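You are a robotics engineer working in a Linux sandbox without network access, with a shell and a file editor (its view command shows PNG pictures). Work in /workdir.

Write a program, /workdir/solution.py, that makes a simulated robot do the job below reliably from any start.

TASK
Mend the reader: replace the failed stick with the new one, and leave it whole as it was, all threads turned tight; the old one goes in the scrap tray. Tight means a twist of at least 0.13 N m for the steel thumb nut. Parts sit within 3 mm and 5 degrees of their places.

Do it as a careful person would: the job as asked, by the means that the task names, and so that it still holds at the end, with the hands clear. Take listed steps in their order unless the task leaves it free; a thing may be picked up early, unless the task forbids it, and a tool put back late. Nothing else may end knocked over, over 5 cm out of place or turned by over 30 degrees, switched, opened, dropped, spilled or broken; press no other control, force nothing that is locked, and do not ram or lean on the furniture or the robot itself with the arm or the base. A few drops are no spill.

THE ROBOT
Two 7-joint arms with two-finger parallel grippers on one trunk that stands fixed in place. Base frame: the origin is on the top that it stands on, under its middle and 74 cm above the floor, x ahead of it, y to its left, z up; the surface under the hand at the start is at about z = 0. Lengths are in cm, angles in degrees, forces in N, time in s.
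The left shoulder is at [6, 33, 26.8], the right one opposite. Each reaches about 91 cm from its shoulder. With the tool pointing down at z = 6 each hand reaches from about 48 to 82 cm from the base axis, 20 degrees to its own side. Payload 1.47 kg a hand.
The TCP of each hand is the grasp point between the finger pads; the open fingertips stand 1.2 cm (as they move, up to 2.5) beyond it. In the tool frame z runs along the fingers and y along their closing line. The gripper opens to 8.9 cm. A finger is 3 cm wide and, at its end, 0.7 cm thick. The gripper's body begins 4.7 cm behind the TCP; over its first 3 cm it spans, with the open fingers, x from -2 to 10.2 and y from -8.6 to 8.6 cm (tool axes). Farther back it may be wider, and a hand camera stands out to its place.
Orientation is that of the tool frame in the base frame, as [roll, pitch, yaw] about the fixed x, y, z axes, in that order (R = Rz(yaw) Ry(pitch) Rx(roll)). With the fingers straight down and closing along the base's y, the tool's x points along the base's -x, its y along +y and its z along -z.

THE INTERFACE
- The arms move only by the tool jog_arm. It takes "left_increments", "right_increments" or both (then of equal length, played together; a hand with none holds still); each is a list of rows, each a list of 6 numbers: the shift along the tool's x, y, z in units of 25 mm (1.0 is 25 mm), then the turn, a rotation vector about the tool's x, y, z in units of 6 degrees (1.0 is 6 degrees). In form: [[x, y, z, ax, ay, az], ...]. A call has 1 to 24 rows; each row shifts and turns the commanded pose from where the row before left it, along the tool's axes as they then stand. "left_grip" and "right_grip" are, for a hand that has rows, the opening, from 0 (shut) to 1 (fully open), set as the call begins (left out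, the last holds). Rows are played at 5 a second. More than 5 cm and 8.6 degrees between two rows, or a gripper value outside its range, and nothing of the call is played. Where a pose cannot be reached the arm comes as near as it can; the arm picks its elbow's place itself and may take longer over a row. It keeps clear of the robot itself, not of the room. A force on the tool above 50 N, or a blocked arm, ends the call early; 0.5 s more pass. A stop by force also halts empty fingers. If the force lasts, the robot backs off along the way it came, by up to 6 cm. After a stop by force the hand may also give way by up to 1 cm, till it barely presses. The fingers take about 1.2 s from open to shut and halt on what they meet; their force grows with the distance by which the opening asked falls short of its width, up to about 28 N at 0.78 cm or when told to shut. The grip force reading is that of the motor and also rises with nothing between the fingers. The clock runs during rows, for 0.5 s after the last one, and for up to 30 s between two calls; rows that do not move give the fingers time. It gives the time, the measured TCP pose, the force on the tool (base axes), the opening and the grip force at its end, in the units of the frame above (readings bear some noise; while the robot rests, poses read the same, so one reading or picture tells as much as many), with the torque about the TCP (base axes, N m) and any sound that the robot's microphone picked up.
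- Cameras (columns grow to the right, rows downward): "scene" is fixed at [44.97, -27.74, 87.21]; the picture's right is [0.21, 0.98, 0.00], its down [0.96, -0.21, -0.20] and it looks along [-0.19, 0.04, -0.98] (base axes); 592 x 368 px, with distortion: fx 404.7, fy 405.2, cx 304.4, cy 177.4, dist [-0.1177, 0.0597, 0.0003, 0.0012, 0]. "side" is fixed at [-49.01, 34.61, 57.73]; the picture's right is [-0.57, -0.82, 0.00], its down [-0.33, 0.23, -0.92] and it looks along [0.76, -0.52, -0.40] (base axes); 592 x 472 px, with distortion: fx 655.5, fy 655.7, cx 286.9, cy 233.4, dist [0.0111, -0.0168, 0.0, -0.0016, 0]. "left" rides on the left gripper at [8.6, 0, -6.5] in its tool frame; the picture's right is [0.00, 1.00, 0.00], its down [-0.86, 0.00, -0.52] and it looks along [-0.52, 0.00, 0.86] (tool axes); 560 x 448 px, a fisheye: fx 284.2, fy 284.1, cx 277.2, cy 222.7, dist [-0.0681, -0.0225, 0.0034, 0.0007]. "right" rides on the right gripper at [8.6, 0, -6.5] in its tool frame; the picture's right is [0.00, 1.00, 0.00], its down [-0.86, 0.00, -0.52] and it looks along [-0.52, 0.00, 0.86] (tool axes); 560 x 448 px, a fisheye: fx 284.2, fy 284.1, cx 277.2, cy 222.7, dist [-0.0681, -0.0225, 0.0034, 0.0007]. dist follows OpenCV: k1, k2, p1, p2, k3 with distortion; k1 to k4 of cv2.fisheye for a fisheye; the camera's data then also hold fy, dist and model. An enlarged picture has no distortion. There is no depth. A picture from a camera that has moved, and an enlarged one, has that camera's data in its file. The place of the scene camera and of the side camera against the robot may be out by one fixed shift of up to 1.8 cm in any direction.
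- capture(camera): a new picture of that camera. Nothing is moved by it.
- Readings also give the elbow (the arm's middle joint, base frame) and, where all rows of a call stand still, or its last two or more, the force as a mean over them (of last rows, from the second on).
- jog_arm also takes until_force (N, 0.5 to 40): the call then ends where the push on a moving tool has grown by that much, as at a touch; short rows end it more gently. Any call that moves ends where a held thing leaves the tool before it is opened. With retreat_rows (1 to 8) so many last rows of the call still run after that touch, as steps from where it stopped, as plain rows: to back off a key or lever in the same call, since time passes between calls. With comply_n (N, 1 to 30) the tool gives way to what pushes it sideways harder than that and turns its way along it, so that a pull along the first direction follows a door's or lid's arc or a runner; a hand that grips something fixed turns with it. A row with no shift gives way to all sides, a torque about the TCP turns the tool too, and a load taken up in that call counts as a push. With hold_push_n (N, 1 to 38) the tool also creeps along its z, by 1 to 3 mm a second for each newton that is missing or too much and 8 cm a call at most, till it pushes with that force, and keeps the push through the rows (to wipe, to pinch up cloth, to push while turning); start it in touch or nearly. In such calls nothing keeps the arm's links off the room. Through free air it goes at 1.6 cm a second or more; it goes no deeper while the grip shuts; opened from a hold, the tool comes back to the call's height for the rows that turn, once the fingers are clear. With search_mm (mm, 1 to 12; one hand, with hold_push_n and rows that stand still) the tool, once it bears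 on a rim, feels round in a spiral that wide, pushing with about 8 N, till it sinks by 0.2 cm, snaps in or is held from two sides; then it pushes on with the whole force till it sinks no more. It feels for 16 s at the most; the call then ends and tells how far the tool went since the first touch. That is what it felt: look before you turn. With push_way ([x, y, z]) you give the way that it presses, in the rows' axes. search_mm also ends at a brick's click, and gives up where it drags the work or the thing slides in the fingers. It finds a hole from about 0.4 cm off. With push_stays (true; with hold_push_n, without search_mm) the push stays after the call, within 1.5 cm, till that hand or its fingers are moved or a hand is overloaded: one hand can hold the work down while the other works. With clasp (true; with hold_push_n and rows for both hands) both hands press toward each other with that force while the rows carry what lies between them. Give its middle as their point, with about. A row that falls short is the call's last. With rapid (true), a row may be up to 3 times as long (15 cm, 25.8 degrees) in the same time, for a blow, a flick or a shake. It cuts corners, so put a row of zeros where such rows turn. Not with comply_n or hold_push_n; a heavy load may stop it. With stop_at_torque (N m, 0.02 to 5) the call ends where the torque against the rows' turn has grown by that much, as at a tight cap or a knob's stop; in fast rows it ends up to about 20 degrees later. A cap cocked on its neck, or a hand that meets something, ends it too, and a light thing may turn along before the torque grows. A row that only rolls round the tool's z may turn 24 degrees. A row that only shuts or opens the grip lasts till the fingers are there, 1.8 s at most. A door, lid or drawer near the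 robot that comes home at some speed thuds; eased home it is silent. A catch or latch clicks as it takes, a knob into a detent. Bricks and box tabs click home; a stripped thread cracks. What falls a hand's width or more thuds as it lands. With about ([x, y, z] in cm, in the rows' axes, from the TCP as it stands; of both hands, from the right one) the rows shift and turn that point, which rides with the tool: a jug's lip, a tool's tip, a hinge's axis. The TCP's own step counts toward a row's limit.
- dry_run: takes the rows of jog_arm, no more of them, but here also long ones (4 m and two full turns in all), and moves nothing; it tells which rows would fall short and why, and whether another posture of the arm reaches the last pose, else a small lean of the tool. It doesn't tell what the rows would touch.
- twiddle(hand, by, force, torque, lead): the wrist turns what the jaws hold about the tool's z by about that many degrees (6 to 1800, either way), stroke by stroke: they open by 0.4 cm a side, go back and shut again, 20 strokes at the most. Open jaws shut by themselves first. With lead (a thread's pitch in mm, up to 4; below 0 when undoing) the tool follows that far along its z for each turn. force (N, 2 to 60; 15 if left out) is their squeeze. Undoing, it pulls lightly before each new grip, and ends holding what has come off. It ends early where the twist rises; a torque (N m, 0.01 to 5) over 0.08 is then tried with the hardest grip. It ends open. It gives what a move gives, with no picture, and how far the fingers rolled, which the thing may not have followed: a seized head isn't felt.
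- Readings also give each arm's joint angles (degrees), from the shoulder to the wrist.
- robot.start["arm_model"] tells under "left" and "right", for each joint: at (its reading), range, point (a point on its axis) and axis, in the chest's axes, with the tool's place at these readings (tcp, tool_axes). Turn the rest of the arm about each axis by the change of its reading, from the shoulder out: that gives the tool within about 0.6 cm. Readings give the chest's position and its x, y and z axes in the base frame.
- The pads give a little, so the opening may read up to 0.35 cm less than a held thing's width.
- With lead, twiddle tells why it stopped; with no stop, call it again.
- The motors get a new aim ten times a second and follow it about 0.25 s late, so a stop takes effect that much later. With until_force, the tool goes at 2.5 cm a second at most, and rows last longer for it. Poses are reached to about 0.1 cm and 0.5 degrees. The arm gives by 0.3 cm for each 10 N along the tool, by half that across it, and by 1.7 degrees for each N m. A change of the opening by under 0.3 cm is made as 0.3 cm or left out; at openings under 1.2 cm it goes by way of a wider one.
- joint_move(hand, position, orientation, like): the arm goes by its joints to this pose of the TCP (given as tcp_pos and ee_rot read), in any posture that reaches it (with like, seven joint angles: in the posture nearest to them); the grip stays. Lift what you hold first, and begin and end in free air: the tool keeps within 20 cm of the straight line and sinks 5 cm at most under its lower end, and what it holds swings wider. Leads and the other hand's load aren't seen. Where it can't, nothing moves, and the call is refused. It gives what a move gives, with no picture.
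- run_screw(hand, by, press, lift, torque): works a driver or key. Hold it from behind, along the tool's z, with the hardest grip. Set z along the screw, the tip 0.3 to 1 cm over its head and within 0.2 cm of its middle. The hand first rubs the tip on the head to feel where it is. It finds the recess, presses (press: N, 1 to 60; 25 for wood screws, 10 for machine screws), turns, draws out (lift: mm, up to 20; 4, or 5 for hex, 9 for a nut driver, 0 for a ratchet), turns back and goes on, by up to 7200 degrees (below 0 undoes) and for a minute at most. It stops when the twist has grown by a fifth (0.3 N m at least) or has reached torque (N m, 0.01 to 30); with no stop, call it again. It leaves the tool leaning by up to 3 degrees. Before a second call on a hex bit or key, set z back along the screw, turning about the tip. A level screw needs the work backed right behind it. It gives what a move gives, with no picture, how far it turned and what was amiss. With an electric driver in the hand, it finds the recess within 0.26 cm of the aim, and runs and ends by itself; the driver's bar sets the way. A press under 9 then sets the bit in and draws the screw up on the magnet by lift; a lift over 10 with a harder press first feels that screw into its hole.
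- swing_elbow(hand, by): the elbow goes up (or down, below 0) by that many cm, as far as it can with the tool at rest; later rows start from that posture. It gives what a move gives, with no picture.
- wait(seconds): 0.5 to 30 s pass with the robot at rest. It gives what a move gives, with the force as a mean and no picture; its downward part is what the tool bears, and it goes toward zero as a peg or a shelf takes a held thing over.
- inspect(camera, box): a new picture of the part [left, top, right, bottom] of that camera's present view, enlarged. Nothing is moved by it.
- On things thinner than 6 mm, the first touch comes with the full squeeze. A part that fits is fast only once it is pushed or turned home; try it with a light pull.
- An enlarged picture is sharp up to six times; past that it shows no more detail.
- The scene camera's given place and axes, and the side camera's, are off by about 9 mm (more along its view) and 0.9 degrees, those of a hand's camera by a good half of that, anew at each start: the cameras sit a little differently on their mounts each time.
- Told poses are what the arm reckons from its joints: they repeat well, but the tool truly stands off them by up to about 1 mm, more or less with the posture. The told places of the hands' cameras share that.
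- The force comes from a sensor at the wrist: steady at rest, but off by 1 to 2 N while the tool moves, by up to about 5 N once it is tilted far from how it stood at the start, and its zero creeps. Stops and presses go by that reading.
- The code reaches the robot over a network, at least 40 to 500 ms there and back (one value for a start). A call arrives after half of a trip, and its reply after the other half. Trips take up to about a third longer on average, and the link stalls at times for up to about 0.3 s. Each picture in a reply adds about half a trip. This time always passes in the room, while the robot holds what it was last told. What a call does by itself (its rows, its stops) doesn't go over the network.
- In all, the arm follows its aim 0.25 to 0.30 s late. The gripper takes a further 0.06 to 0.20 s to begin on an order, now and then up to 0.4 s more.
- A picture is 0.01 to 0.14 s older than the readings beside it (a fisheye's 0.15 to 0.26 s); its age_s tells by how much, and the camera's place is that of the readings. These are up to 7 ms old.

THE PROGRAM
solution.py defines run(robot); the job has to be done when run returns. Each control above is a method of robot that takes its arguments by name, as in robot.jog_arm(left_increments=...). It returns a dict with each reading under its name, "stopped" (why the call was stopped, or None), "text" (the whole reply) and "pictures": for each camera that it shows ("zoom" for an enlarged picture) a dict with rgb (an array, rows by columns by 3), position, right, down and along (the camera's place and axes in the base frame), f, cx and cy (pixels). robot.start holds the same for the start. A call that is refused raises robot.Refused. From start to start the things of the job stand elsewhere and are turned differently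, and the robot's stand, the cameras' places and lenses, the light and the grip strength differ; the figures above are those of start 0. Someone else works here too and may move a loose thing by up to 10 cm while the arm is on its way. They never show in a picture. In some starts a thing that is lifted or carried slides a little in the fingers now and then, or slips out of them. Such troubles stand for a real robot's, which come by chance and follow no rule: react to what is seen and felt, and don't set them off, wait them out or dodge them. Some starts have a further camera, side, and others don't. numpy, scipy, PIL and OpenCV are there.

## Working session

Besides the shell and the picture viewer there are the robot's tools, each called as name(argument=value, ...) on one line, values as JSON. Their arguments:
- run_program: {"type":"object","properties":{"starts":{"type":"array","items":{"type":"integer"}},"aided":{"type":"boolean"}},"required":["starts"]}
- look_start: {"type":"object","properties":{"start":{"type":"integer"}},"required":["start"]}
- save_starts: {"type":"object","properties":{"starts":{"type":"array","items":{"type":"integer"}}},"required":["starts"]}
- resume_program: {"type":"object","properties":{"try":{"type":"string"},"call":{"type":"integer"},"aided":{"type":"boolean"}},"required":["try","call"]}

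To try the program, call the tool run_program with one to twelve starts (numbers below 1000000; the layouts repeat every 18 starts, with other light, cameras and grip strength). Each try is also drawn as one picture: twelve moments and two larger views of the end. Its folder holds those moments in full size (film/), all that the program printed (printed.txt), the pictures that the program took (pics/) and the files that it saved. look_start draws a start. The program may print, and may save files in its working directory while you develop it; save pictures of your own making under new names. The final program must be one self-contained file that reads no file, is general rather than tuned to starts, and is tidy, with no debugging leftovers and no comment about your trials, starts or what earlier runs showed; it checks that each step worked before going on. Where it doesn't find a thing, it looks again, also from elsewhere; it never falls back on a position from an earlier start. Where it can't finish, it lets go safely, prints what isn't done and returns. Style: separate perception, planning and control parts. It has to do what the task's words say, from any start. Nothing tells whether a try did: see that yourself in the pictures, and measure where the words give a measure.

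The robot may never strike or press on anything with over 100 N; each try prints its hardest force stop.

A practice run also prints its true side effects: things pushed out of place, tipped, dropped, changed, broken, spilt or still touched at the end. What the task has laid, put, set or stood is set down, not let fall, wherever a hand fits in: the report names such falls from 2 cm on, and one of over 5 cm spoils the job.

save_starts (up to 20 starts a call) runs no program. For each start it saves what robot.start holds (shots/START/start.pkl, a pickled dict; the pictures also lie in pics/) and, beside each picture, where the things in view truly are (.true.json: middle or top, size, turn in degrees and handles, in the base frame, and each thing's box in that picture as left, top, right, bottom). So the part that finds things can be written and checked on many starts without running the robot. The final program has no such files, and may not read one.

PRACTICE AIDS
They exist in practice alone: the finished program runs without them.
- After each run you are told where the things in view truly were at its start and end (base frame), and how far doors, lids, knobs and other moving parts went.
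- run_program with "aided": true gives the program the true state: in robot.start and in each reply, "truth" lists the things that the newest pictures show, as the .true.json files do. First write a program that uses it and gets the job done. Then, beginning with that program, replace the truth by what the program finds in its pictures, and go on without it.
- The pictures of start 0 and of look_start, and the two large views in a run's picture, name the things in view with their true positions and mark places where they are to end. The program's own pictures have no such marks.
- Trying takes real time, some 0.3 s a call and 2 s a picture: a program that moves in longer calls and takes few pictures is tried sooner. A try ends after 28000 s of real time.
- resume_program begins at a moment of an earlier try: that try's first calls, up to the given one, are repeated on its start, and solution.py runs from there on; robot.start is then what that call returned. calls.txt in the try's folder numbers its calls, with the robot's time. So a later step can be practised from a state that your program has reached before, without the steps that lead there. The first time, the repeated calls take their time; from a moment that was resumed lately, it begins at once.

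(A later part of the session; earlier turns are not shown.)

View /workdir/dev/m.png

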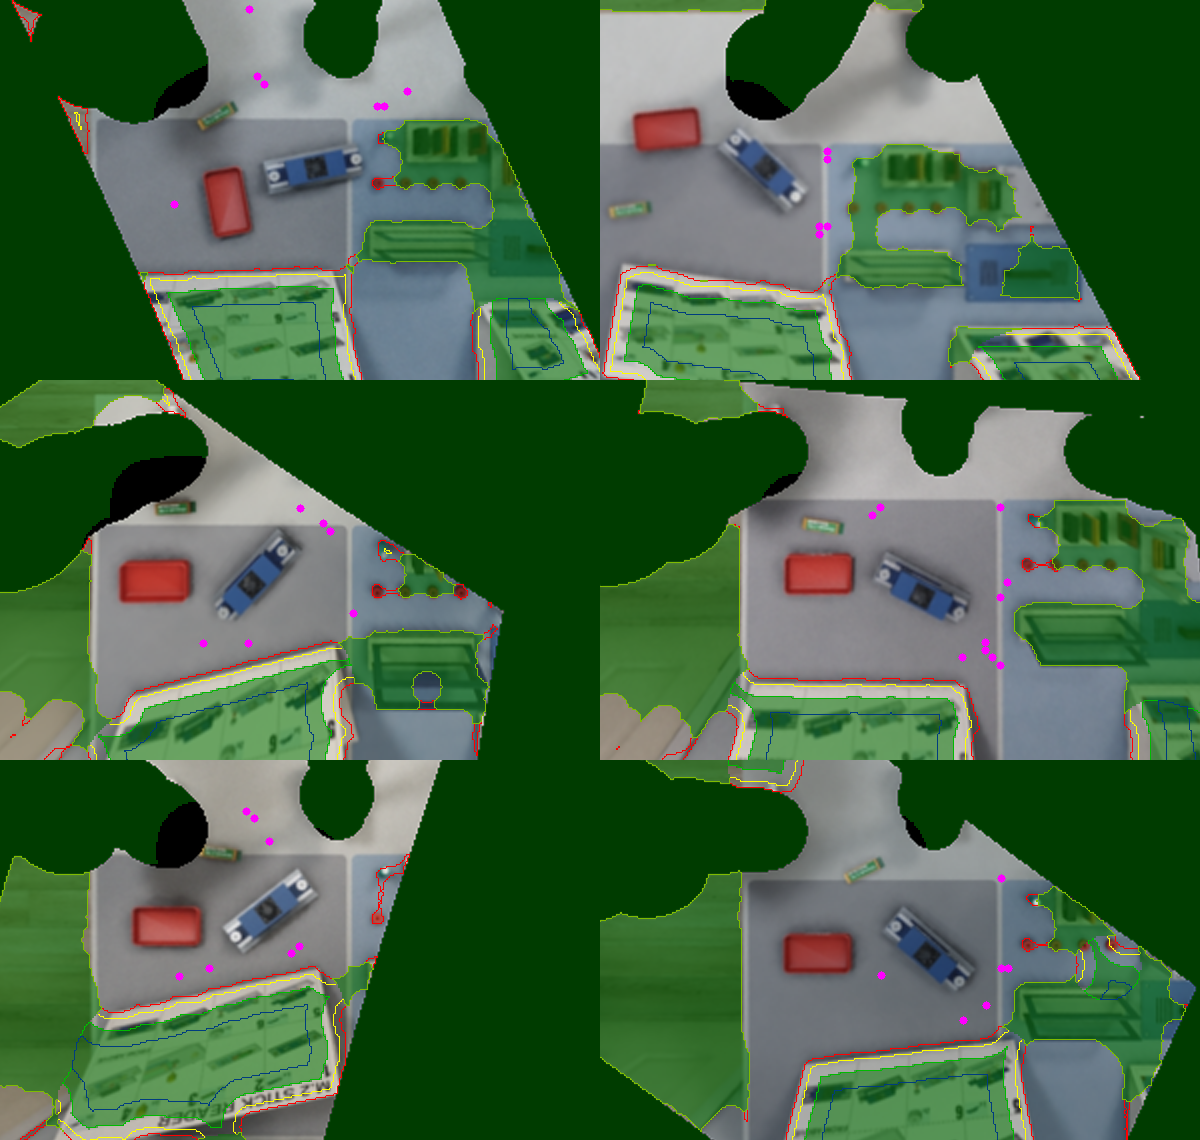

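```bash
cd /workdir && ls && wc -l src/*.py && cat src/36_grasps.py
```

```text
dev
pics
runs
shots
solution.py
src
src_v31
src_v33
src_v34
src_v37
start0
   176 src/00_head.py
   275 src/10_parts.py
   250 src/20_vision.py
   242 src/25_search.py
   133 src/27_world.py
    99 src/30_arms.py
   255 src/33_planner.py
   184 src/36_grasps.py
   257 src/40_arm.py
   217 src/43_scout.py
   281 src/46_handler.py
   387 src/50_job.py
  2756 total


Grasp = collections.namedtuple("Grasp", "height width opening back tilts")
NUT_GRASP = Grasp(height=0.33, width=2.1, opening=3.2, back=0.0, tilts=(0,))
STICK_GRASP = Grasp(height=0.18, width=2.2, opening=3.2, back=0.0, tilts=(0, -14, 14))
GRASPS = {"hood": Grasp(height=1.1, width=4.8, opening=6.2, back=0.0, tilts=(0, -18, 18)),
          "heat sink": Grasp(height=0.25, width=4.4, opening=6.0, back=0.0, tilts=(0, -14, 14)),
          "plug": Grasp(height=0.22, width=1.47, opening=2.6, back=0.35, tilts=(0, -15, 15)),
          "first nut": NUT_GRASP, "second nut": NUT_GRASP, "old stick": STICK_GRASP, "new stick": STICK_GRASP}
FINGER_HALF_WIDTH = 1.5


def grasp_pose(grasp, azimuth, tilt):
    """The tool in a part's frame: jaws across the azimuth, the fingers' lowest corner at the grasp's height."""
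    height = grasp.height + FINGER_HALF_WIDTH * np.sin(np.radians(abs(tilt)))
    return shift(-grasp.back, 0, height) @ pointing_down(azimuth, tilt) @ shift(z=-finger_reach(grasp.width))


def grasps_of(name, azimuths=(0, 180)):
    """The ways to hold a part, each with a cost."""
    grasp = GRASPS[name]
    return [(grasp_pose(grasp, azimuth, tilt), 1.0 * (tilt != 0) + abs(wrap(2 * azimuth)) / 100)
            for azimuth in azimuths for tilt in grasp.tilts]


def table_costs(tools, drops):
    """The cost of each tool pose for meeting the table, which may stop the fingers short by so much."""
    def lowest(points):
        return (tools[:, 2, :3] @ points.T).min(1) + tools[:, 2, 3]

    fingers = lowest(finger_points(2.0))
    return 100 * ((lowest(HAND_BODY) < 0.8) | (fingers < -np.array(drops))) + 3 * ramp(fingers, 0, -1)


def fallen_grasps(name, pose, solids, random):
    """The ways to hold a part that lies anyhow among these solids: (spin of the part, grasp, cost)."""
    grasp, shape = GRASPS[name], SHAPES[name]
    if shape.repeat:
        headings = list(itertools.product((0,), (0, 180), (0, -15, 15, -30, 30)))
    else:
        level = np.degrees(np.arctan2(pose[2, 1], pose[2, 0]))
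        headings = list(itertools.product(level + np.arange(0, 360, 30), (0,), range(-180, 180, 15)))
    spots = np.array(list(itertools.product(np.linspace(-2.2, 2.2, 5) if shape.repeat else (0,),   # along the part
                                            (0, -1.1, 1.1), (0.55, 0.35, 0.2, 0))))     # across the pad, and up it
    spot_costs = 0.5 * np.abs(spots[:, :2]).sum(1) + 4 * tightness(spots[:, 2], 0.45, 0)
    waist, tip = shape.corners()[:, 2].max() / 2, finger_reach(grasp.width)
    fingers = np.vstack([finger_points(grasp.opening), finger_points(grasp.width)])
    fingers = fingers[fingers[:, 2] > tip - 3]

    def room(tools, points):
        points = np.einsum("nij,pj->npi", tools[:, :3, :3], points) + tools[:, None, :3, 3]
        return np.min([points[..., 2]] + [solid.distance(points) for solid in solids], axis=(0, 2))

    options = []
    for spin, azimuth, tilt in headings:
        frame, heading = pose @ turn(z=spin), pointing_down(azimuth, tilt)
        lean, roll = 180 - lean_of(frame @ heading), abs(frame[2, 1])
        if lean < 66 and roll < 0.65:
            grasps = np.array([shift(along, 0, waist) @ heading @ shift(x, 0, up - tip) for along, x, up in spots])
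            gaps = np.minimum(room(frame @ grasps, fingers), room(frame @ grasps, HAND_BODY) - 0.6)
            costs = spot_costs + random.uniform(0, 0.7, len(gaps))
            costs += 3 * tightness(gaps, 0.35, 0.05) + 100 * (gaps < 0.05)
            if costs.min() < 100:
                options.append((turn(z=spin), grasps[costs.argmin()],
                                costs.min() + lean / 60 + 2 * roll + abs(tilt) / 30 * bool(shape.repeat)))
    if not options:
        raise Unreachable(f"the fingers can't get at the {name} where it lies")
    return options


def presses(spot, sides, tilts, solids=SHAPES["reader"].solids[1:]):
    """Ways to put shut fingers on a spot among solids, the wrist leaning to a side: (tool, opening, cost)."""
    tip = np.array([(x, y, finger_reach(0)) for x in (-FINGER_HALF_WIDTH, FINGER_HALF_WIDTH) for y in (-0.7, 0.7)])
    fingers, options = finger_points(0), []
    for side, tilt, azimuth in itertools.product(sides, tilts, range(0, 360, 45)):
        pose = turn(z=side) @ turn(y=tilt) @ pointing_down(azimuth)
        corners = carry(pose, tip)
        lowest = corners[corners[:, 2] < corners[:, 2].min() + 0.01].mean(0)
        pose = shift(*(spot - lowest)) @ pose
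        if min(solid.distance(carry(pose, fingers)).min() for solid in solids) > 0.25:
            options.append((pose, 0.0, (tilt - tilts[0]) / 30 + 0.4 * (azimuth % 90 != 0)))
    return options


def stick_presses():
    """Ways to hold the reader down by its stick, leaning away from the plug."""
    top = SEATS["old stick"][2, 3] + STICK_HEIGHT
    return [(pose, opening, cost + tipping) for x, tipping in ((1.0, 0), (1.8, 0.5), (2.9, 2))
            for pose, opening, cost in presses((x, 0, top), (-70, -35, 0, 35, 70), (18, 27, 36))]


def top_presses(spot, tilts, solids):
    """Ways to press on a spot, upright if that can be."""
    leaning = presses(spot, range(0, 360, 45), tilts, solids)
    return presses(spot, (0,), (0,), solids) + [(pose, opening, cost + 1.5) for pose, opening, cost in leaning]


def plug_presses():
    """Ways to press on the plug's head."""
    return top_presses(carry(SEATS["plug"], (0, 0, PLUG_HEIGHT + PLUG_PROUD)), (12,), SHAPES["reader"].solids)


def plate_presses():
    """Ways to hold the reader down by a corner of its plate, leaning away from the bay."""
    return [press for end, edge in itertools.product((-1, 1), (-1, 1))
            for press in presses((8.5 * end, 2.2 * edge, PLATE_TOP),
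                                 edge * (90 - end * np.array([0, 45, 90])), (10, 20, 30))]


class Parking:
    """Finds places on the bare table for the parts that come off."""

    def __init__(self, arms, world, floor):
        self.world, self.floor = world, floor
        self.shoulders = np.array([arm.chain.shoulder[:2] for arm in arms.values()])

    @staticmethod
    def footprint(name):
        reach = GRASPS[name].opening / 2 + 1.2
        fingers = box_edges(((-1.6, 1.6), (-reach, reach), (0, 0)), 1.5)
        corners = SHAPES[name].corners()
        body = box_edges([(low, high) for low, high in zip(corners.min(0), corners.max(0) * [1, 1, 0])], 1.5)
        return np.unique(np.vstack([fingers, body]), axis=0)

    def blocked(self, without=()):
        """The cells that are not known to be bare."""
        floor = self.floor
        return (~floor.known | floor.clutter | (floor.terrain(self.world, without) > 0)).astype(np.float32)

    def lies_free(self, name):
        """Whether a part lies flat on the table, with room for the fingers round it."""
        pose, floor = self.world.pose(name), self.floor
        heights = floor.grid.read(floor.terrain(self.world, [name]), carry(pose, 1.15 * self.footprint(name)))
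        return name != "plug" and lean_of(pose) < 8 and pose[2, 3] < 0.3 and not heights.any()

    def drags(self, name):
        """Shifts that draw a loose part out into the open, and their costs."""
        grid, solids = self.floor.grid, self.world.solids(without=[name])
        points = carry(self.world.pose(name), np.vstack([SHAPES[name].points, SHAPES[name].corners()]))
        ways = np.array([(x, y, 0) for length in (4, 8) for x, y in polygon(0, 0, length, 12)])
        paths = points + np.array([0, 0.1, 0.3, 0.6, 1])[:, None, None, None] * ways[:, None]
        gaps = np.min([solid.distance(paths) for solid in solids], axis=(0, 3))
        pushes = (gaps < np.minimum(gaps[0], 0.3) - 0.15).any(0) | grid.read(self.floor.clutter, paths[3:]).any((0, 2))
        room = grid.read(self.floor.depth(self.blocked([name]) == 0), paths[-1]).min(1)
        return np.array([shift(*way) for way in ways]), 100 * pushes + 2 * tightness(room, 3, 0)

    def ranked(self, name, blocked):
        """All poses with room for the part, the best first, and their costs."""
        grid, reader = self.floor.grid, self.world.pose("reader")
        room = self.floor.depth(blocked == 0)
        places = Grid(place_of(reader) - 38, place_of(reader) + 38, 1.5).points().reshape(-1, 3)
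        places = places[grid.read(room, places) > 2]
        reach = np.linalg.norm(places[:, None, :2] - self.shoulders, axis=2)
        way_there = np.linspace(place_of(reader), places, 30)
        far = (0.05 * np.linalg.norm(places - place_of(reader), axis=1)
               + 3 * grid.read(self.floor.clutter, way_there).any(0)                    # not behind other things
               + 2 * (tightness(reach, 28, 20) + tightness(reach, 60, 70)).min(1)       # easy for one hand
               + (tightness(reach, 24, 14) + tightness(reach, 60, 74)).max(1)           # and better for both
               + 2 * tightness(np.linalg.norm(places, axis=1), 20, 12))                 # away from the trunk
        poses, costs = [], []
        for yaw in range(-180, 180, 15 if SHAPES[name].repeat else 60):
            rotation = turn(z=yaw_of(reader) + yaw)
            gap = grid.read(room, places[:, None] + carry(rotation, self.footprint(name))).min(1)
            poses += [shift(*place) @ rotation for place in places[gap > 0.7]]
            costs += list((far + 2 * tightness(gap, 3, 0.7) + abs(yaw) / 300)[gap > 0.7])
        if not poses:
            raise Failure(f"there is no room to put the {name} down")
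        order = np.argsort(costs)
        return np.array(poses)[order], np.array(costs)[order]

    def places(self, name, count=50):
        """A spread of good places for a part that leave room for the covers still to come off."""
        blocked = self.blocked()
        for later in ("heat sink", "hood"):
            if later != name and self.world.parent(later) == "reader":
                best = self.ranked(later, blocked)[0][0]
                self.floor.grid.fill(blocked, carry(best, 1.08 * SHAPES[later].corners()), 1)
        poses, costs = self.ranked(name, blocked)
        chosen, left = [], np.ones(len(poses), bool)
        while left.any() and len(chosen) < count:
            chosen.append(left.argmax())
            offsets = poses - poses[chosen[-1]]
            left &= (np.linalg.norm(offsets[:, :2, 3], axis=1) > 5) | (np.linalg.norm(offsets[:, :2, 0], axis=1) > 0.7)
        return [Place(None, poses[k], costs[k]) for k in chosen]
```

```bash
cd /workdir && cat src/46_handler.py
```

```text
class Handler(Scout):
    """Takes parts, carries them and sets them down."""

    HOVER = 4.5     # how far over its work a hand stops to look
    TRIES = ((0, 0), (0, 0.1), (0, -0.1), (0.12, 0), (-0.12, 0))

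    def goals(self, places, grasp):
        """The tool poses that put a part, held like this, in each place, and their costs."""
        tools = np.array([self.world.at(place) for place in places]) @ grasp
        drops = [0.05 if place.parent else 1.15 for place in places]
        return tools, [place.cost for place in places] + table_costs(tools, drops)

    def ways_to_hold(self, name, places):
        """The grasps of a part where it is: (spin of the part, grasp, cost)."""
        world = self.world
        if name in self.fallen:
            options = fallen_grasps(name, world.pose(name), world.solids(without=[name]), self.planner.random)
            return [(spin, grasp, cost + self.goals(places, grasp)[1].min()) for spin, grasp, cost in options]
        free_yaw = not SHAPES[name].repeat and world.root(name) != "reader"
        return [(turn(z=yaw), *grasp) for yaw in range(0, 360, 30 if free_yaw else 360) for grasp in grasps_of(name)]

    def reach_for(self, name, places=(), swing=0.0, place_swing=0.0):
        """Brings an open hand over a part and measures it; gives the arm and the grasp.

        places: where the part may have to go next.
        """
        world = self.world
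        for _ in range(5):
            options = self.ways_to_hold(name, places)
            hand, index = self.planner.choose_visit(
                [world.pose(name) @ spin @ grasp for spin, grasp, _ in options], swing=swing,
                goals=(lambda k: self.goals(places, options[k][1])) if places else None, goal_swing=place_swing,
                extra=np.array([cost for _, _, cost in options]))
            spin, grasp, _ = options[index]
            world.put(name, world.offset(name) @ spin, world.parent(name))
            arm, tool = self.use(hand), world.pose(name) @ grasp
            arm.grip(GRASPS[name].opening)
            focus = world.pose(name) if world.root(name) == "reader" else None
            if self.travel(arm, raised(tool, self.HOVER), tool, swing) and self.locate(arm, name, focus):
                return arm, grasp
        raise Unreachable(f"no hand gets over the {name}")

    def come_down(self, arm, tool, way=UP):
        """Brings the fingers round a part, from that side; tells whether they got there freely."""
        above = shift(*2.4 * unit(way - way @ tool[:3, 1] * tool[:3, 1])) @ tool
        if not arm.feel(above, 6, 0.5) and arm.is_at(above):
            arm.settle(above)
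            arm.zero_force()
            if arm.is_at(tool, 0.12 if arm.feel(tool, 5, 0.4) else 0.25):
                return True
        arm.dead_ends.append(tool)
        return False

    def close_on(self, arm, grasp):
        """Shuts the fingers hard; tells whether they hold something of the grasp's width."""
        arm.grip(grasp.width - 1)
        return abs(arm.opening - grasp.width) < 0.25

    def attach(self, arm, name, tool):
        """Notes that the fingers shut on the part at this tool pose, which centred and squared it."""
        held = inverse(tool) @ self.world.pose(name)
        square = turn(y=np.degrees(np.arctan2(held[0, 2], held[2, 2]))) @ turn(z=0 if held[1, 1] > 0 else 180)
        self.world.put(name, shift(held[0, 3], 0, held[2, 3]) @ square, arm.name)

    def release(self, arm, place):
        name, topples = arm.load, place.parent is None and lean_of(place.offset) < 45
        self.world.put(name, levelled(place.offset) if topples else place.offset, place.parent)
        self.fallen.pop(name, None)
        arm.grip(GRASPS[name].opening)
        arm.rise(self.HOVER)

    def take(self, name, places, place_swing=0.0):
        """Picks a part up; gives the arm that has it."""
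        world = self.world
        for _ in range(4):
            arm, grasp = self.reach_for(name, places, place_swing=place_swing)
            parent, offset = world.parent(name), world.offset(name)
            if self.come_down(arm, world.pose(name) @ grasp) and self.close_on(arm, GRASPS[name]):
                tool = arm.pose
                self.attach(arm, name, tool)
                arm.feel(raised(tool, 2.2), 9, 0.25)
                if arm.push[2] > -4:    # more would be the reader, caught on the part
                    return arm
                arm.feel(tool, 8, 0.3)
                world.put(name, offset, parent)
            arm.grip(GRASPS[name].opening)
            arm.rise(self.HOVER)
        raise Unreachable(f"the {name} could not be picked up")

    def carry_to(self, arm, places, swing=0.0):
        """Carries the load over one of its places, measures both and gives that place."""
        world, name = self.world, arm.load
        long_part = SHAPES[name].radius > 6
        for _ in range(5):
            tools, costs = self.goals(places, inverse(world.offset(name)))
            index = self.planner.choose_goal(arm.name, tools, costs, swing)
            place, hover = places[index], raised(tools[index], 3.0)
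            if place.parent and long_part:      # it would hide its place
                sides = np.array([hover @ shift(y=aside) for aside in (-7, 7)])
                hover = self.planner.cleared(arm.name, sides[self.planner.choose_goal(arm.name, sides)])
            focus = world.at(place) if place.parent == "reader" and not long_part else None
            arrived = self.travel(arm, hover, tools[index], swing)
            if arrived and (place.parent is None or self.locate(arm, place.parent, focus)):
                self.check_load(arm)
                return place
        raise Unreachable(f"the hand does not get over the place for the {name}")

    def check_load(self, arm):
        """Measures how the load sits in the fingers, in which it may have slid."""
        for spans in ((0.4, 0, 0.3, 0, 5, 0), (1.2, 0, 0.8, 0, 16, 0)):
            if self.refit(arm, arm.load, spans):
                return
        self.shed(arm)

    def shed(self, arm):
        """Lowers a load that hangs anyhow in the fingers until the bare table bears it, and lets it go."""
        name, places = arm.load, self.parking.places(arm.load)
        tools, costs = self.goals(places, inverse(self.world.offset(name)))
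        index = self.planner.choose_goal(arm.name, tools, costs)
        arm.rise(0.6 * SHAPES[name].radius)
        if not self.travel(arm, lifted(tools[index], arm.pose[2, 3]), tools[index]):
            raise Unreachable(f"the hand does not get over a place for the {name}")
        arm.feel(tools[index], 6, 0.3)
        self.release(arm, places[index])
        raise Dropped(f"the {name} slid in the fingers")

    def tool_for(self, arm, pose):
        return pose @ inverse(self.world.offset(arm.load))

    def height_over(self, arm, pose):
        return self.world.pose(arm.load)[2, 3] - pose[2, 3]

    def set_down(self, arm, pose):
        """Lowers the load to this pose, or until the fingers touch just short of it; tells whether it went."""
        droop = -carry(self.tool_for(arm, pose), finger_points(arm.opening))[:, 2].min()
        pose = raised(pose, max(droop, 0))
        tool = self.tool_for(arm, pose)
        arm.settle(raised(tool, self.height_over(arm, pose)))
        if not arm.feel(raised(tool, 0.5), 5, 0.4):
            arm.feel(raised(tool, -0.4), 3.5, 0.1)
        return self.height_over(arm, pose) < 0.35

    def thread_on(self, arm, pose, depth):
        """Starts the load on studs or in a hole that it meets so far above this pose."""
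        for x, y in self.TRIES:
            tool = self.tool_for(arm, pose @ shift(x, y))
            arm.move(raised(tool, self.height_over(arm, pose)), raised(tool, depth + 0.35), pace=1.5)
            arm.settle(raised(tool, depth + 0.35))
            arm.zero_force()
            for wiggled in (False, True):
                if wiggled:
                    arm.wiggle()
                arm.feel(raised(arm.aim, depth - 0.5 - self.height_over(arm, pose)), 4.5, 0.09)
                if self.height_over(arm, pose) < depth - 0.3:
                    return True
            arm.rise(0.5)
        return False

    def slide_on(self, arm, pose, depth):
        """Starts the load like that and lowers it all the way; tells whether it is down."""
        if not self.thread_on(arm, pose, depth):
            return False
        arm.feel(raised(arm.aim, -self.height_over(arm, pose) - 0.1), 7, 0.12)
        return self.height_over(arm, pose) < 0.18

    def put_aside(self, arm, pose):
        """Lowers the load to one of its refuges; tells whether it went."""
        if arm.load != "plug" or lean_of(pose) > 45:
            return self.set_down(arm, pose)
        self.slide_on(arm, pose, PIN_LENGTH)
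        return self.height_over(arm, pose) < PIN_LENGTH - 0.3

    def refuges(self, name):
        """Where a part can wait.  The plug can't stand on its pin, so it is stood in the bore of a nut."""
        if name == "plug":
            places = [Place(nut, flat(0, 0, NUT_HEIGHT, yaw)) for nut in NUTS for yaw in range(0, 360, 45)]
        else:
            places = self.parking.places(name)
        if name not in self.fallen or SHAPES[name].repeat:
            return places
        if name in NUTS:    # let go aslant, it topples on its face; one held upside down is put down as it is
            leans = (-40, -20, 20, 40) + (180,) * (self.world.parent(name) in HANDS)
            places += [Place(None, place.offset @ aslant(name, lean), place.cost + abs(lean) / 20)
                       for place in places[:25] for lean in leans]
        return places + self.halfway_places(name)

    def halfway_places(self, name):
        """Where a round part that one grasp can't right is laid on its side, so that the next one can."""
        spots = [place.offset for place in self.parking.places(name, 40)]
        costs = self.planner.ease_of([spot @ shift(-2, 0, 2.5) @ pointing_down(0, -60) for spot in spots])
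        return [Place(None, spots[k] @ aslant(name, -lean) @ turn(z=spin), costs[k] + lean / 18)
                for k in np.argsort(costs)[:8] for lean in (90, 112) for spin in (0, 180)]

    def drag(self, name):
        """Draws a loose part that no hand can take out into the open, with shut fingers on its top."""
        world, planner, pose = self.world, self.planner, self.world.pose(name)
        top = [*carry(pose, (0, 0, SHAPES[name].face / 2))[:2], carry(pose, SHAPES[name].corners())[:, 2].max()]
        options = top_presses(top, (15, 30), world.solids(without=[name]))
        if not options:
            raise Failure(f"the fingers can't get at the {name} at all")
        tools, _, extra = map(np.array, zip(*options))
        shifts, costs = self.parking.drags(name)
        costs += np.min([planner.ease_of(shifts @ shift(*top[:2], 3) @ pointing_down(yaw_of(pose) + azimuth))
                         for azimuth in (0, 180)], 0)
        hand, index = planner.choose_visit(tools, goals=lambda k: (shifts @ tools[k], costs), extra=extra)
        arm = self.use(hand)
        arm.grip(2.5)
        if self.travel(arm, raised(tools[index], self.HOVER), tools[index]) and self.locate(arm, name):
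            tool = shift(*place_of(world.pose(name)) - place_of(pose)) @ tools[index]
            way = shifts[planner.choose_goal(hand, shifts @ tool, costs)]
            arm.grip(0)
            if not arm.feel(raised(tool, 0.8), 6, 0.5) and arm.feel(raised(tool, -0.5), 3, 0.1):
                arm.glide([way @ arm.aim], 0.4, hold_push_n=5, push_way=(-UP @ tool[:3, :3]).tolist())
                world.move(name, way @ world.pose(name))
            arm.rise(self.HOVER)
            arm.grip(GRASPS[name].opening)
            self.find_fallen(name)

    def move_part(self, name, places, lower, swing=0.0):
        """One try to put a part, which a hand may have already, in one of its places."""
        arm = self.arms.get(self.world.parent(name)) or self.take(name, places, swing)
        place = self.carry_to(arm, places, swing)
        if lower(arm, self.world.at(place)):
            self.release(arm, place)
            return self.confirm(arm, name)
        arm.rise(2.5)
        if place.parent is None:
            self.floor.block(carry(place.offset, SHAPES[name].corners()))
        return False

    def transfer(self, name, places=None, lower=None, swing=0.0):
        """Puts a part in one of its places, or aside if none is given.

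        A part that fell, that no hand brings there in one go or that won't go in twice is first put aside,
        and one that can't even be put aside is first dragged.
        lower: brings an arm's load down to a pose and tells whether it went.
        """
        detour, stuck, misses = False, False, 0
        for _ in range(12):
            aside = places is None or detour or name in self.fallen
            try:
                if stuck:
                    stuck = detour = False
                    self.drag(name)
                elif aside:
                    detour = not self.move_part(name, self.refuges(name), self.put_aside)
                    if places is None and not detour:
                        return
                elif self.move_part(name, places, lower, swing):
                    return
                else:
                    misses += 1
                    detour = misses % 2 == 0
            except Dropped as drop:
                print(f"Trouble: {drop}; looking for it.")
                self.find_fallen(name)
            except Unreachable as trouble:
                print(f"Trouble: {trouble}; trying another way.")
                detour, stuck = True, aside and self.world.parent(name) is None
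        raise Failure(f"the {name} does not go into its place")

    def confirm(self, arm, name):
        """Looks whether a part that was let go stands in its place; if not, it counts as fallen."""
        world = self.world
        place = Place(world.parent(name), world.offset(name))
        if place.parent:
            self.locate(arm, name, world.pose(name) if place.parent == "reader" else None)
        limits = (1.0, 8) if place.parent in (None, "tray") else (0.35, 4)
        spans = (0.5, 0.3, 0.2, 0, 2, 0) if "stick" in name else (0.5, 0.5, 0, 0, 0, 3 * bool(SHAPES[name].repeat))
        upright = lean_of(world.pose(name)) < 45
        if not (upright and self.refit(arm, name, spans) and near(name, world.at(place), world.pose(name), *limits)):
            self.find_fallen(name)
            if not (upright and near(name, world.at(place), world.pose(name), *limits)):
                return False
            self.fallen.pop(name, None)
            world.put(name, inverse(world.at(Place(place.parent, UPRIGHT))) @ world.pose(name), place.parent)
        if place.parent and SHAPES[name].repeat < 360:      # it is centred by its bore or pin
            world.put(name, place.offset, place.parent)
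        return True
```

```bash
cd /workdir && cat src/50_job.py
```

```text
# ======================================================================================
# The job
# ======================================================================================

class Job(Handler):
    SWING = 23.5        # how far the jaws may roll to each side beside the hood
    TIGHT, JUST_TIGHT = 0.22, 0.17      # N m, the second for jaws that slip; the task asks for 0.13 at least
    PLUG_HOLDS, STICK_HOLDS = (36, 38, 40), (25, 32, 36)    # how hard the reader is held down, from try to try

    def __init__(self, robot):
        super().__init__(robot)
        self.seats = dict(SEATS)

    def steps(self):
        first, second = NUTS
        return [("find the reader, the new stick and the tray", self.survey),
                ("undo the first nut", lambda: self.unscrew(first)),
                ("put the first nut aside", lambda: self.transfer(first)),
                ("undo the second nut", lambda: self.unscrew(second)),
                ("put the second nut aside", lambda: self.transfer(second)),
                ("take the hood off", lambda: self.transfer("hood")),
                ("take the heat sink off", lambda: self.transfer("heat sink")),
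                ("look into the reader", self.look_inside),
                ("pull the plug", self.pull_plug),
                ("put the plug aside", lambda: self.transfer("plug")),
                ("draw the old stick from its socket", self.unseat_stick),
                ("put the old stick in the tray", self.scrap_stick),
                ("lay the new stick in", self.lay_stick),
                ("push the new stick home", self.seat_stick),
                ("push the plug in", self.fit_plug),
                ("put the heat sink on", lambda: self.fit_cover("heat sink")),
                ("put the hood on", lambda: self.fit_cover("hood")),
                ("put the first nut on", lambda: self.fit_nut(first)),
                ("tighten the first nut", lambda: self.tighten(first)),
                ("put the second nut on", lambda: self.fit_nut(second)),
                ("tighten the second nut", lambda: self.tighten(second)),
                ("check the work", self.check)]

    def seat(self, name):
        return self.world.pose("reader") @ self.seats[name]

    # ---- finding things

    def survey(self):
        world = self.world
        for name in SEATS:
            if name != "new stick":
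                world.put(name, SEATS[name], "reader")
        self.discover("reader")
        self.map_table()
        for hand in HANDS[::-1]:
            self.calibrate(self.use(hand))
        self.align_overhead()
        self.discover("tray")
        self.discover("new stick")
        self.map_table()

    def look_over(self, name):
        """Looks at a thing from straight above; gives the arm that did."""
        for _ in range(4):
            pose = self.world.pose(name)
            arm = self.hover_over(place_of(pose), 12, yaw_of(pose) + np.arange(0, 360, 45))
            if self.locate(arm, name):
                return arm
        raise Failure(f"the {name} does not stay where it is seen")

    def look_inside(self):
        """Only the open reader shows at which end its socket is."""
        before = self.world.pose("reader")
        self.look_over("reader")
        if apart(before, self.world.pose("reader"))[1] > 90:
            for name in ("heat sink", "hood", *NUTS):
                self.seats[name] = turn(z=180) @ self.seats[name]

    # ---- nuts

    def grab_nut(self, nut, way):
        """Puts open jaws round a nut, rolled back for a stroke; gives the arm and that pose."""
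        for _ in range(3):
            arm, grasp = self.reach_for(nut, swing=self.SWING)
            start = self.seat(nut) @ grasp @ turn(z=-way * self.SWING)
            if self.come_down(arm, start):
                return arm, start
            arm.rise(self.HOVER)
        raise Failure(f"the fingers can't get round the {nut}")

    def stroke(self, arm, way, firm, **options):
        """Shuts the jaws and rolls them through one stroke, a firm one slowly; way 1 tightens and -1 undoes."""
        rows, squeeze = (12, 1.0) if firm else (2, 0.4)
        roll = [0, 0, 0, 0, 0, way * 2 * self.SWING / rows]
        stopped = arm.jog([STILL] + [roll] * rows, NUT_GRASP.width - squeeze, **options)
        if abs(arm.opening - NUT_GRASP.width) > 0.3:
            raise Failure("the nut is not between the fingers")
        return stopped

    def swing_back(self, arm, start):
        roll = np.clip(between(arm.aim, start)[5] / 2, -24, 24)
        arm.jog([STILL] + [[0, 0, 0, 0, 0, roll]] * 2, NUT_GRASP.width + 0.6)

    def unscrew(self, nut):
        arm, start = self.grab_nut(nut, -1)
        for count in range(1, 80):
            self.stroke(arm, -1, firm=count <= 2)
            if count >= 42 and count % 3 == 0 and self.light_pull(arm) < 1.6:
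                arm.grip(NUT_GRASP.opening)
                arm.rise(self.HOVER)
                self.world.put(nut, raised(self.seats[nut], THREAD_LENGTH), "reader")
                return
            self.swing_back(arm, start)
        raise Failure(f"the {nut} does not come off its thread")

    @staticmethod
    def light_pull(arm):
        """Pulls lightly at what the jaws hold and lets it down again; gives the force that it withstood."""
        rest, lift = arm.force, arm.step_along(UP, 0.13)
        arm.jog([lift, lift, STILL, STILL])
        pull = rest[2] - arm.force[2]
        arm.jog([-lift, -lift])
        return pull

    def fit_nut(self, nut):
        self.transfer(nut, [Place("reader", raised(self.seats[nut], THREAD_LENGTH))], self.start_nut, self.SWING)

    def start_nut(self, arm, pose):
        """Lowers a nut onto its thread.  One that is upside down, which doesn't show, sinks past the thread's start."""
        if not self.thread_on(arm, pose, STUD_TOP - pose[2, 3]):
            return False
        arm.feel(raised(arm.aim, -self.height_over(arm, pose) - THREAD_LENGTH), 5, 0.1)
        if self.height_over(arm, pose) < -0.27:
            self.turn_over(arm.load)
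            self.fallen[arm.load] = []
            return False
        return self.height_over(arm, pose) < 0.18

    def run_down(self, arm, start):
        """Turns a nut until two strokes in a row have ended at the full twist; tells whether they did."""
        stops = 0
        for count in range(70):
            twist = self.TIGHT if count < 56 else self.JUST_TIGHT
            stopped = self.stroke(arm, 1, firm=stops > 0 or not 0 < count < 40, stop_at_torque=twist)
            stops = stops + 1 if stopped and "torque" in stopped else 0
            if stops == 2:
                return True
            self.swing_back(arm, start)
        return False

    def tighten(self, nut):
        for _ in range(2):
            arm, start = self.grab_nut(nut, 1)
            tight = self.run_down(arm, start)
            arm.grip(NUT_GRASP.opening)
            arm.rise(self.HOVER)
            self.world.put(nut, self.seats[nut], "reader")
            self.locate(arm, nut, self.seat(nut))
            seen = self.refit(arm, nut, (0.5, 0.5, 0, 0, 0, 0))
            if tight and seen and near(nut, self.seat(nut), self.world.pose(nut), 0.25, 4):
                return
        raise Failure(f"the {nut} does not come tight on the hood")

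    # ---- covers

    def fit_cover(self, name):
        place = Place("reader", self.seats[name])
        self.transfer(name, [place], functools.partial(self.slide_on, depth=STUD_TOP - place.offset[2, 3]))

    # ---- work with two hands

    def take_places(self, holds, works):
        """Brings one hand near a hold on the reader and the other near its work on it.

        Gives the holding arm, its tool pose, the working arm and its pose in the reader's frame.
        """
        world = self.world
        for _ in range(4):
            hand, *chosen = self.planner.choose_pair(*[[(world.pose("reader") @ pose, *rest) for pose, *rest in options]
                                                       for options in (holds, works)])
            holder, worker = self.use(hand), self.arms[other_hand(hand)]
            hold, work = holds[chosen[0]], works[chosen[1]]
            if self.stand_by(holder, *hold[:2]):
                tool = world.pose("reader") @ hold[0]
                if self.stand_by(worker, *work[:2]):
                    return holder, tool, worker, work[0]
            self.stand_back(holder, worker)
        raise Failure("the hands do not get to their places at the reader")

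    def stand_by(self, arm, pose, opening):
        tool = self.world.pose("reader") @ pose
        arm.grip(opening)
        return self.travel(arm, tool @ shift(z=-5.5), tool) and self.locate(arm, "reader")

    def stand_back(self, holder, worker):
        """Draws the free hands back along their fingers, and sends the holding one away."""
        for arm in (worker, holder):
            if not arm.at_rest and not arm.load:
                arm.move(arm.pose @ shift(z=-8), pace=1.5)
        self.rest(holder)

    def join_in(self, worker, work, grasp):
        """Grips with the second hand once the first has its hold; tells whether that went well."""
        if not self.locate(worker, "reader", self.world.pose("reader") @ work):
            return False
        tool = self.world.pose("reader") @ work
        return self.come_down(worker, tool, -tool[:3, 2]) and self.close_on(worker, grasp)

    @staticmethod
    def press_down(arm, tool, force):
        """Leans shut fingers on the reader until they bear this force."""
        if arm.feel(raised(tool, 0.7), 6, 0.5):
            return False
        arm.zero_force()
        arm.feel(raised(tool, -0.4), 4, 0.15)
        return arm.is_at(tool, 0.4) and arm.bear(force)

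    def pull_plug(self):
        grasp = GRASPS["plug"]
        works = [(SEATS["plug"] @ turn(z=yaw) @ pose, grasp.opening, cost + abs(yaw) / 40)
                 for yaw in (0, -25, 25) for pose, cost in grasps_of("plug")]
        for force in self.PLUG_HOLDS:
            if self.world.parent("plug") != "reader":
                return
            holder, hold, worker, work = self.take_places(stick_presses(), works)
            to_socket = self.world.pose("reader")[:3, 0]    # a press away from it would unseat the stick
            if self.press_down(holder, hold, force * UP - 3 * to_socket) and self.join_in(worker, work, grasp):
                tool = worker.pose
                if worker.urge(UP, 0.6 * force + 5, 1.2):
                    worker.feel(raised(tool, 1.6), 8, 0.2)
                is_out = worker.push[2] > -3.5 and abs(worker.opening - grasp.width) < 0.25
                worker.ease()
                if is_out:
                    self.attach(worker, "plug", tool)
            holder.ease()
            if not worker.load:
                worker.grip(grasp.opening)
            self.stand_back(holder, worker)
        if self.world.parent("plug") == "reader":
            raise Failure("the plug does not come out")

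    def fit_plug(self):
        """Stands the plug in its hole and presses it home; without a click it has to withstand a light pull."""
        places = [Place("reader", raised(SEATS["plug"], PLUG_PROUD) @ turn(z=yaw), abs(yaw) / 40)
                  for yaw in (0, -20, 20)]
        for _ in range(3):
            self.transfer("plug", places, functools.partial(self.slide_on, depth=PIN_LENGTH - PLUG_PROUD))
            if self.press_plug() or self.plug_holds():
                return self.world.put("plug", SEATS["plug"], "reader")
        raise Failure("the plug does not go home")

    def press_plug(self):
        """Presses on the plug with shut fingers; tells whether it clicked."""
        poses, _, costs = map(np.array, zip(*plug_presses()))
        for _ in range(4):
            hand, index = self.planner.choose_visit(self.world.pose("reader") @ poses, extra=costs)
            arm = self.use(hand)
            if self.stand_by(arm, poses[index], 0.0):
                self.press_down(arm, self.world.pose("reader") @ poses[index], 39 * UP)
                clicked = bool(arm.heard)
                arm.ease()
                arm.rise(self.HOVER)
                return clicked
        return False

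    def plug_holds(self):
        arm, grasp = self.reach_for("plug")
        holds = (self.come_down(arm, self.world.pose("plug") @ grasp) and self.close_on(arm, GRASPS["plug"])
                 and self.light_pull(arm) > 2.5)
        arm.grip(GRASPS["plug"].opening)
        arm.rise(self.HOVER)
        return holds

    def slide_stick(self, name, way, travel, force):
        """Pushes (way 1) or pulls (-1) the stick in the bay while the other hand holds the reader down."""
        works = [(self.world.offset(name) @ shift(-0.1) @ pose, STICK_GRASP.opening, cost)
                 for pose, cost in grasps_of(name)]
        holder, hold, worker, work = self.take_places(plate_presses(), works)
        if self.press_down(holder, hold, force * UP) and self.join_in(worker, work, STICK_GRASP):
            tool, along = worker.pose, way * self.world.pose("reader")[:3, 0]
            if way > 0:
                worker.bear(4 * UP)
            if worker.urge(along, force + 3, travel) and way < 0:
                worker.ease()
                worker.feel(shift(*travel * along) @ tool, 4, 0.1)
            worker.ease()
        worker.grip(STICK_GRASP.opening)
        holder.ease()
        self.stand_back(holder, worker)
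        self.measure_stick(worker, name)

    def measure_stick(self, arm, name):
        """How far the stick lies behind its seat."""
        seat = self.seats[name]
        self.world.put(name, seat @ shift(-STICK_TRAVEL / 2), "reader")
        self.locate(arm, "reader")
        if not self.refit(arm, name, (0.7, 0.15, 0, 0, 0, 1.5)):
            raise Failure(f"the {name} is not in the bay")
        self.locate(arm, "reader")

    def stick_gap(self, name):
        return self.seats[name][0, 3] - self.world.offset(name)[0, 3]

    def unseat_stick(self):
        self.measure_stick(self.look_over("reader"), "old stick")
        for force in self.STICK_HOLDS:
            self.slide_stick("old stick", -1, max(STICK_TRAVEL - self.stick_gap("old stick"), 0.1), force)
            if self.stick_gap("old stick") > STICK_TRAVEL - 0.14:
                return
        raise Failure("the old stick does not leave its socket")

    def seat_stick(self):
        for force in self.STICK_HOLDS:
            self.slide_stick("new stick", 1, self.stick_gap("new stick") + 0.6, force)
            if self.stick_gap("new stick") < 0.12:
                self.world.put("new stick", self.seats["new stick"], "reader")
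                return
        raise Failure("the new stick does not go home")

    # ---- sticks

    def scrap_stick(self):
        places = [Place("tray", flat(x, 0, TRAY_FLOOR, yaw) @ shift(0.28), abs(x) / 2)
                  for x in (0, -1.2, 1.2) for yaw in (0, 180)]
        self.transfer("old stick", places, self.set_down)

    def lay_stick(self):
        place = Place("reader", SEATS["new stick"] @ shift(-STICK_TRAVEL - 0.04))
        self.transfer("new stick", [place], functools.partial(self.slide_on, depth=0.45))

    # ---- the end

    def check(self):
        """A last look at the whole reader; then the hands go away."""
        self.look_over("reader")
        self.clear_view()

    def back_off(self):
        """Takes the strain off the hands and draws them back from their work."""
        for arm in self.arms.values():
            with contextlib.suppress(Failure):
                if not arm.at_rest:
                    arm.ease()
                    if not arm.load and arm.asked_opening < arm.opening - 0.2:
                        arm.grip(arm.opening + 1.1)
        for arm in self.arms.values():
            with contextlib.suppress(Failure):
                if arm.pose[2, 3] < 12:
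                    arm.feel(raised(arm.pose, 3) if arm.load else arm.pose @ shift(z=-8), 8, 0.5)

    def attempt(self, step):
        """Does a step, and begins it anew if it fails; the third failure is final."""
        for arm in self.arms.values():
            arm.dead_ends.clear()
        for _ in range(2):
            try:
                return step()
            except Failure as trouble:
                print(f"Trouble: {trouble}; beginning the step again.")
                self.back_off()
        return step()

    def let_go(self):
        """Sets down what is still held, if need be where the hand is, and takes the hands away."""
        self.back_off()
        for arm in self.arms.values():
            with contextlib.suppress(Failure):
                if arm.load:
                    self.transfer(arm.load)
            with contextlib.suppress(Failure):
                if arm.load:
                    arm.feel(raised(arm.pose, -arm.pose[2, 3]), 4, 0.4)
                    self.release(arm, Place(None, self.world.pose(arm.load)))
        with contextlib.suppress(Failure):
            self.clear_view()


def run(robot):
    job = Job(robot)
    steps = job.steps()
    for index, (label, step) in enumerate(steps):
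        try:
            job.attempt(step)
        except Failure as trouble:
            print(f"Could not {label}: {trouble}.")
            job.let_go()
            print("Not done: " + "; ".join(label for label, _ in steps[index:]) + ".")
            return
    print("The reader is mended.")
```

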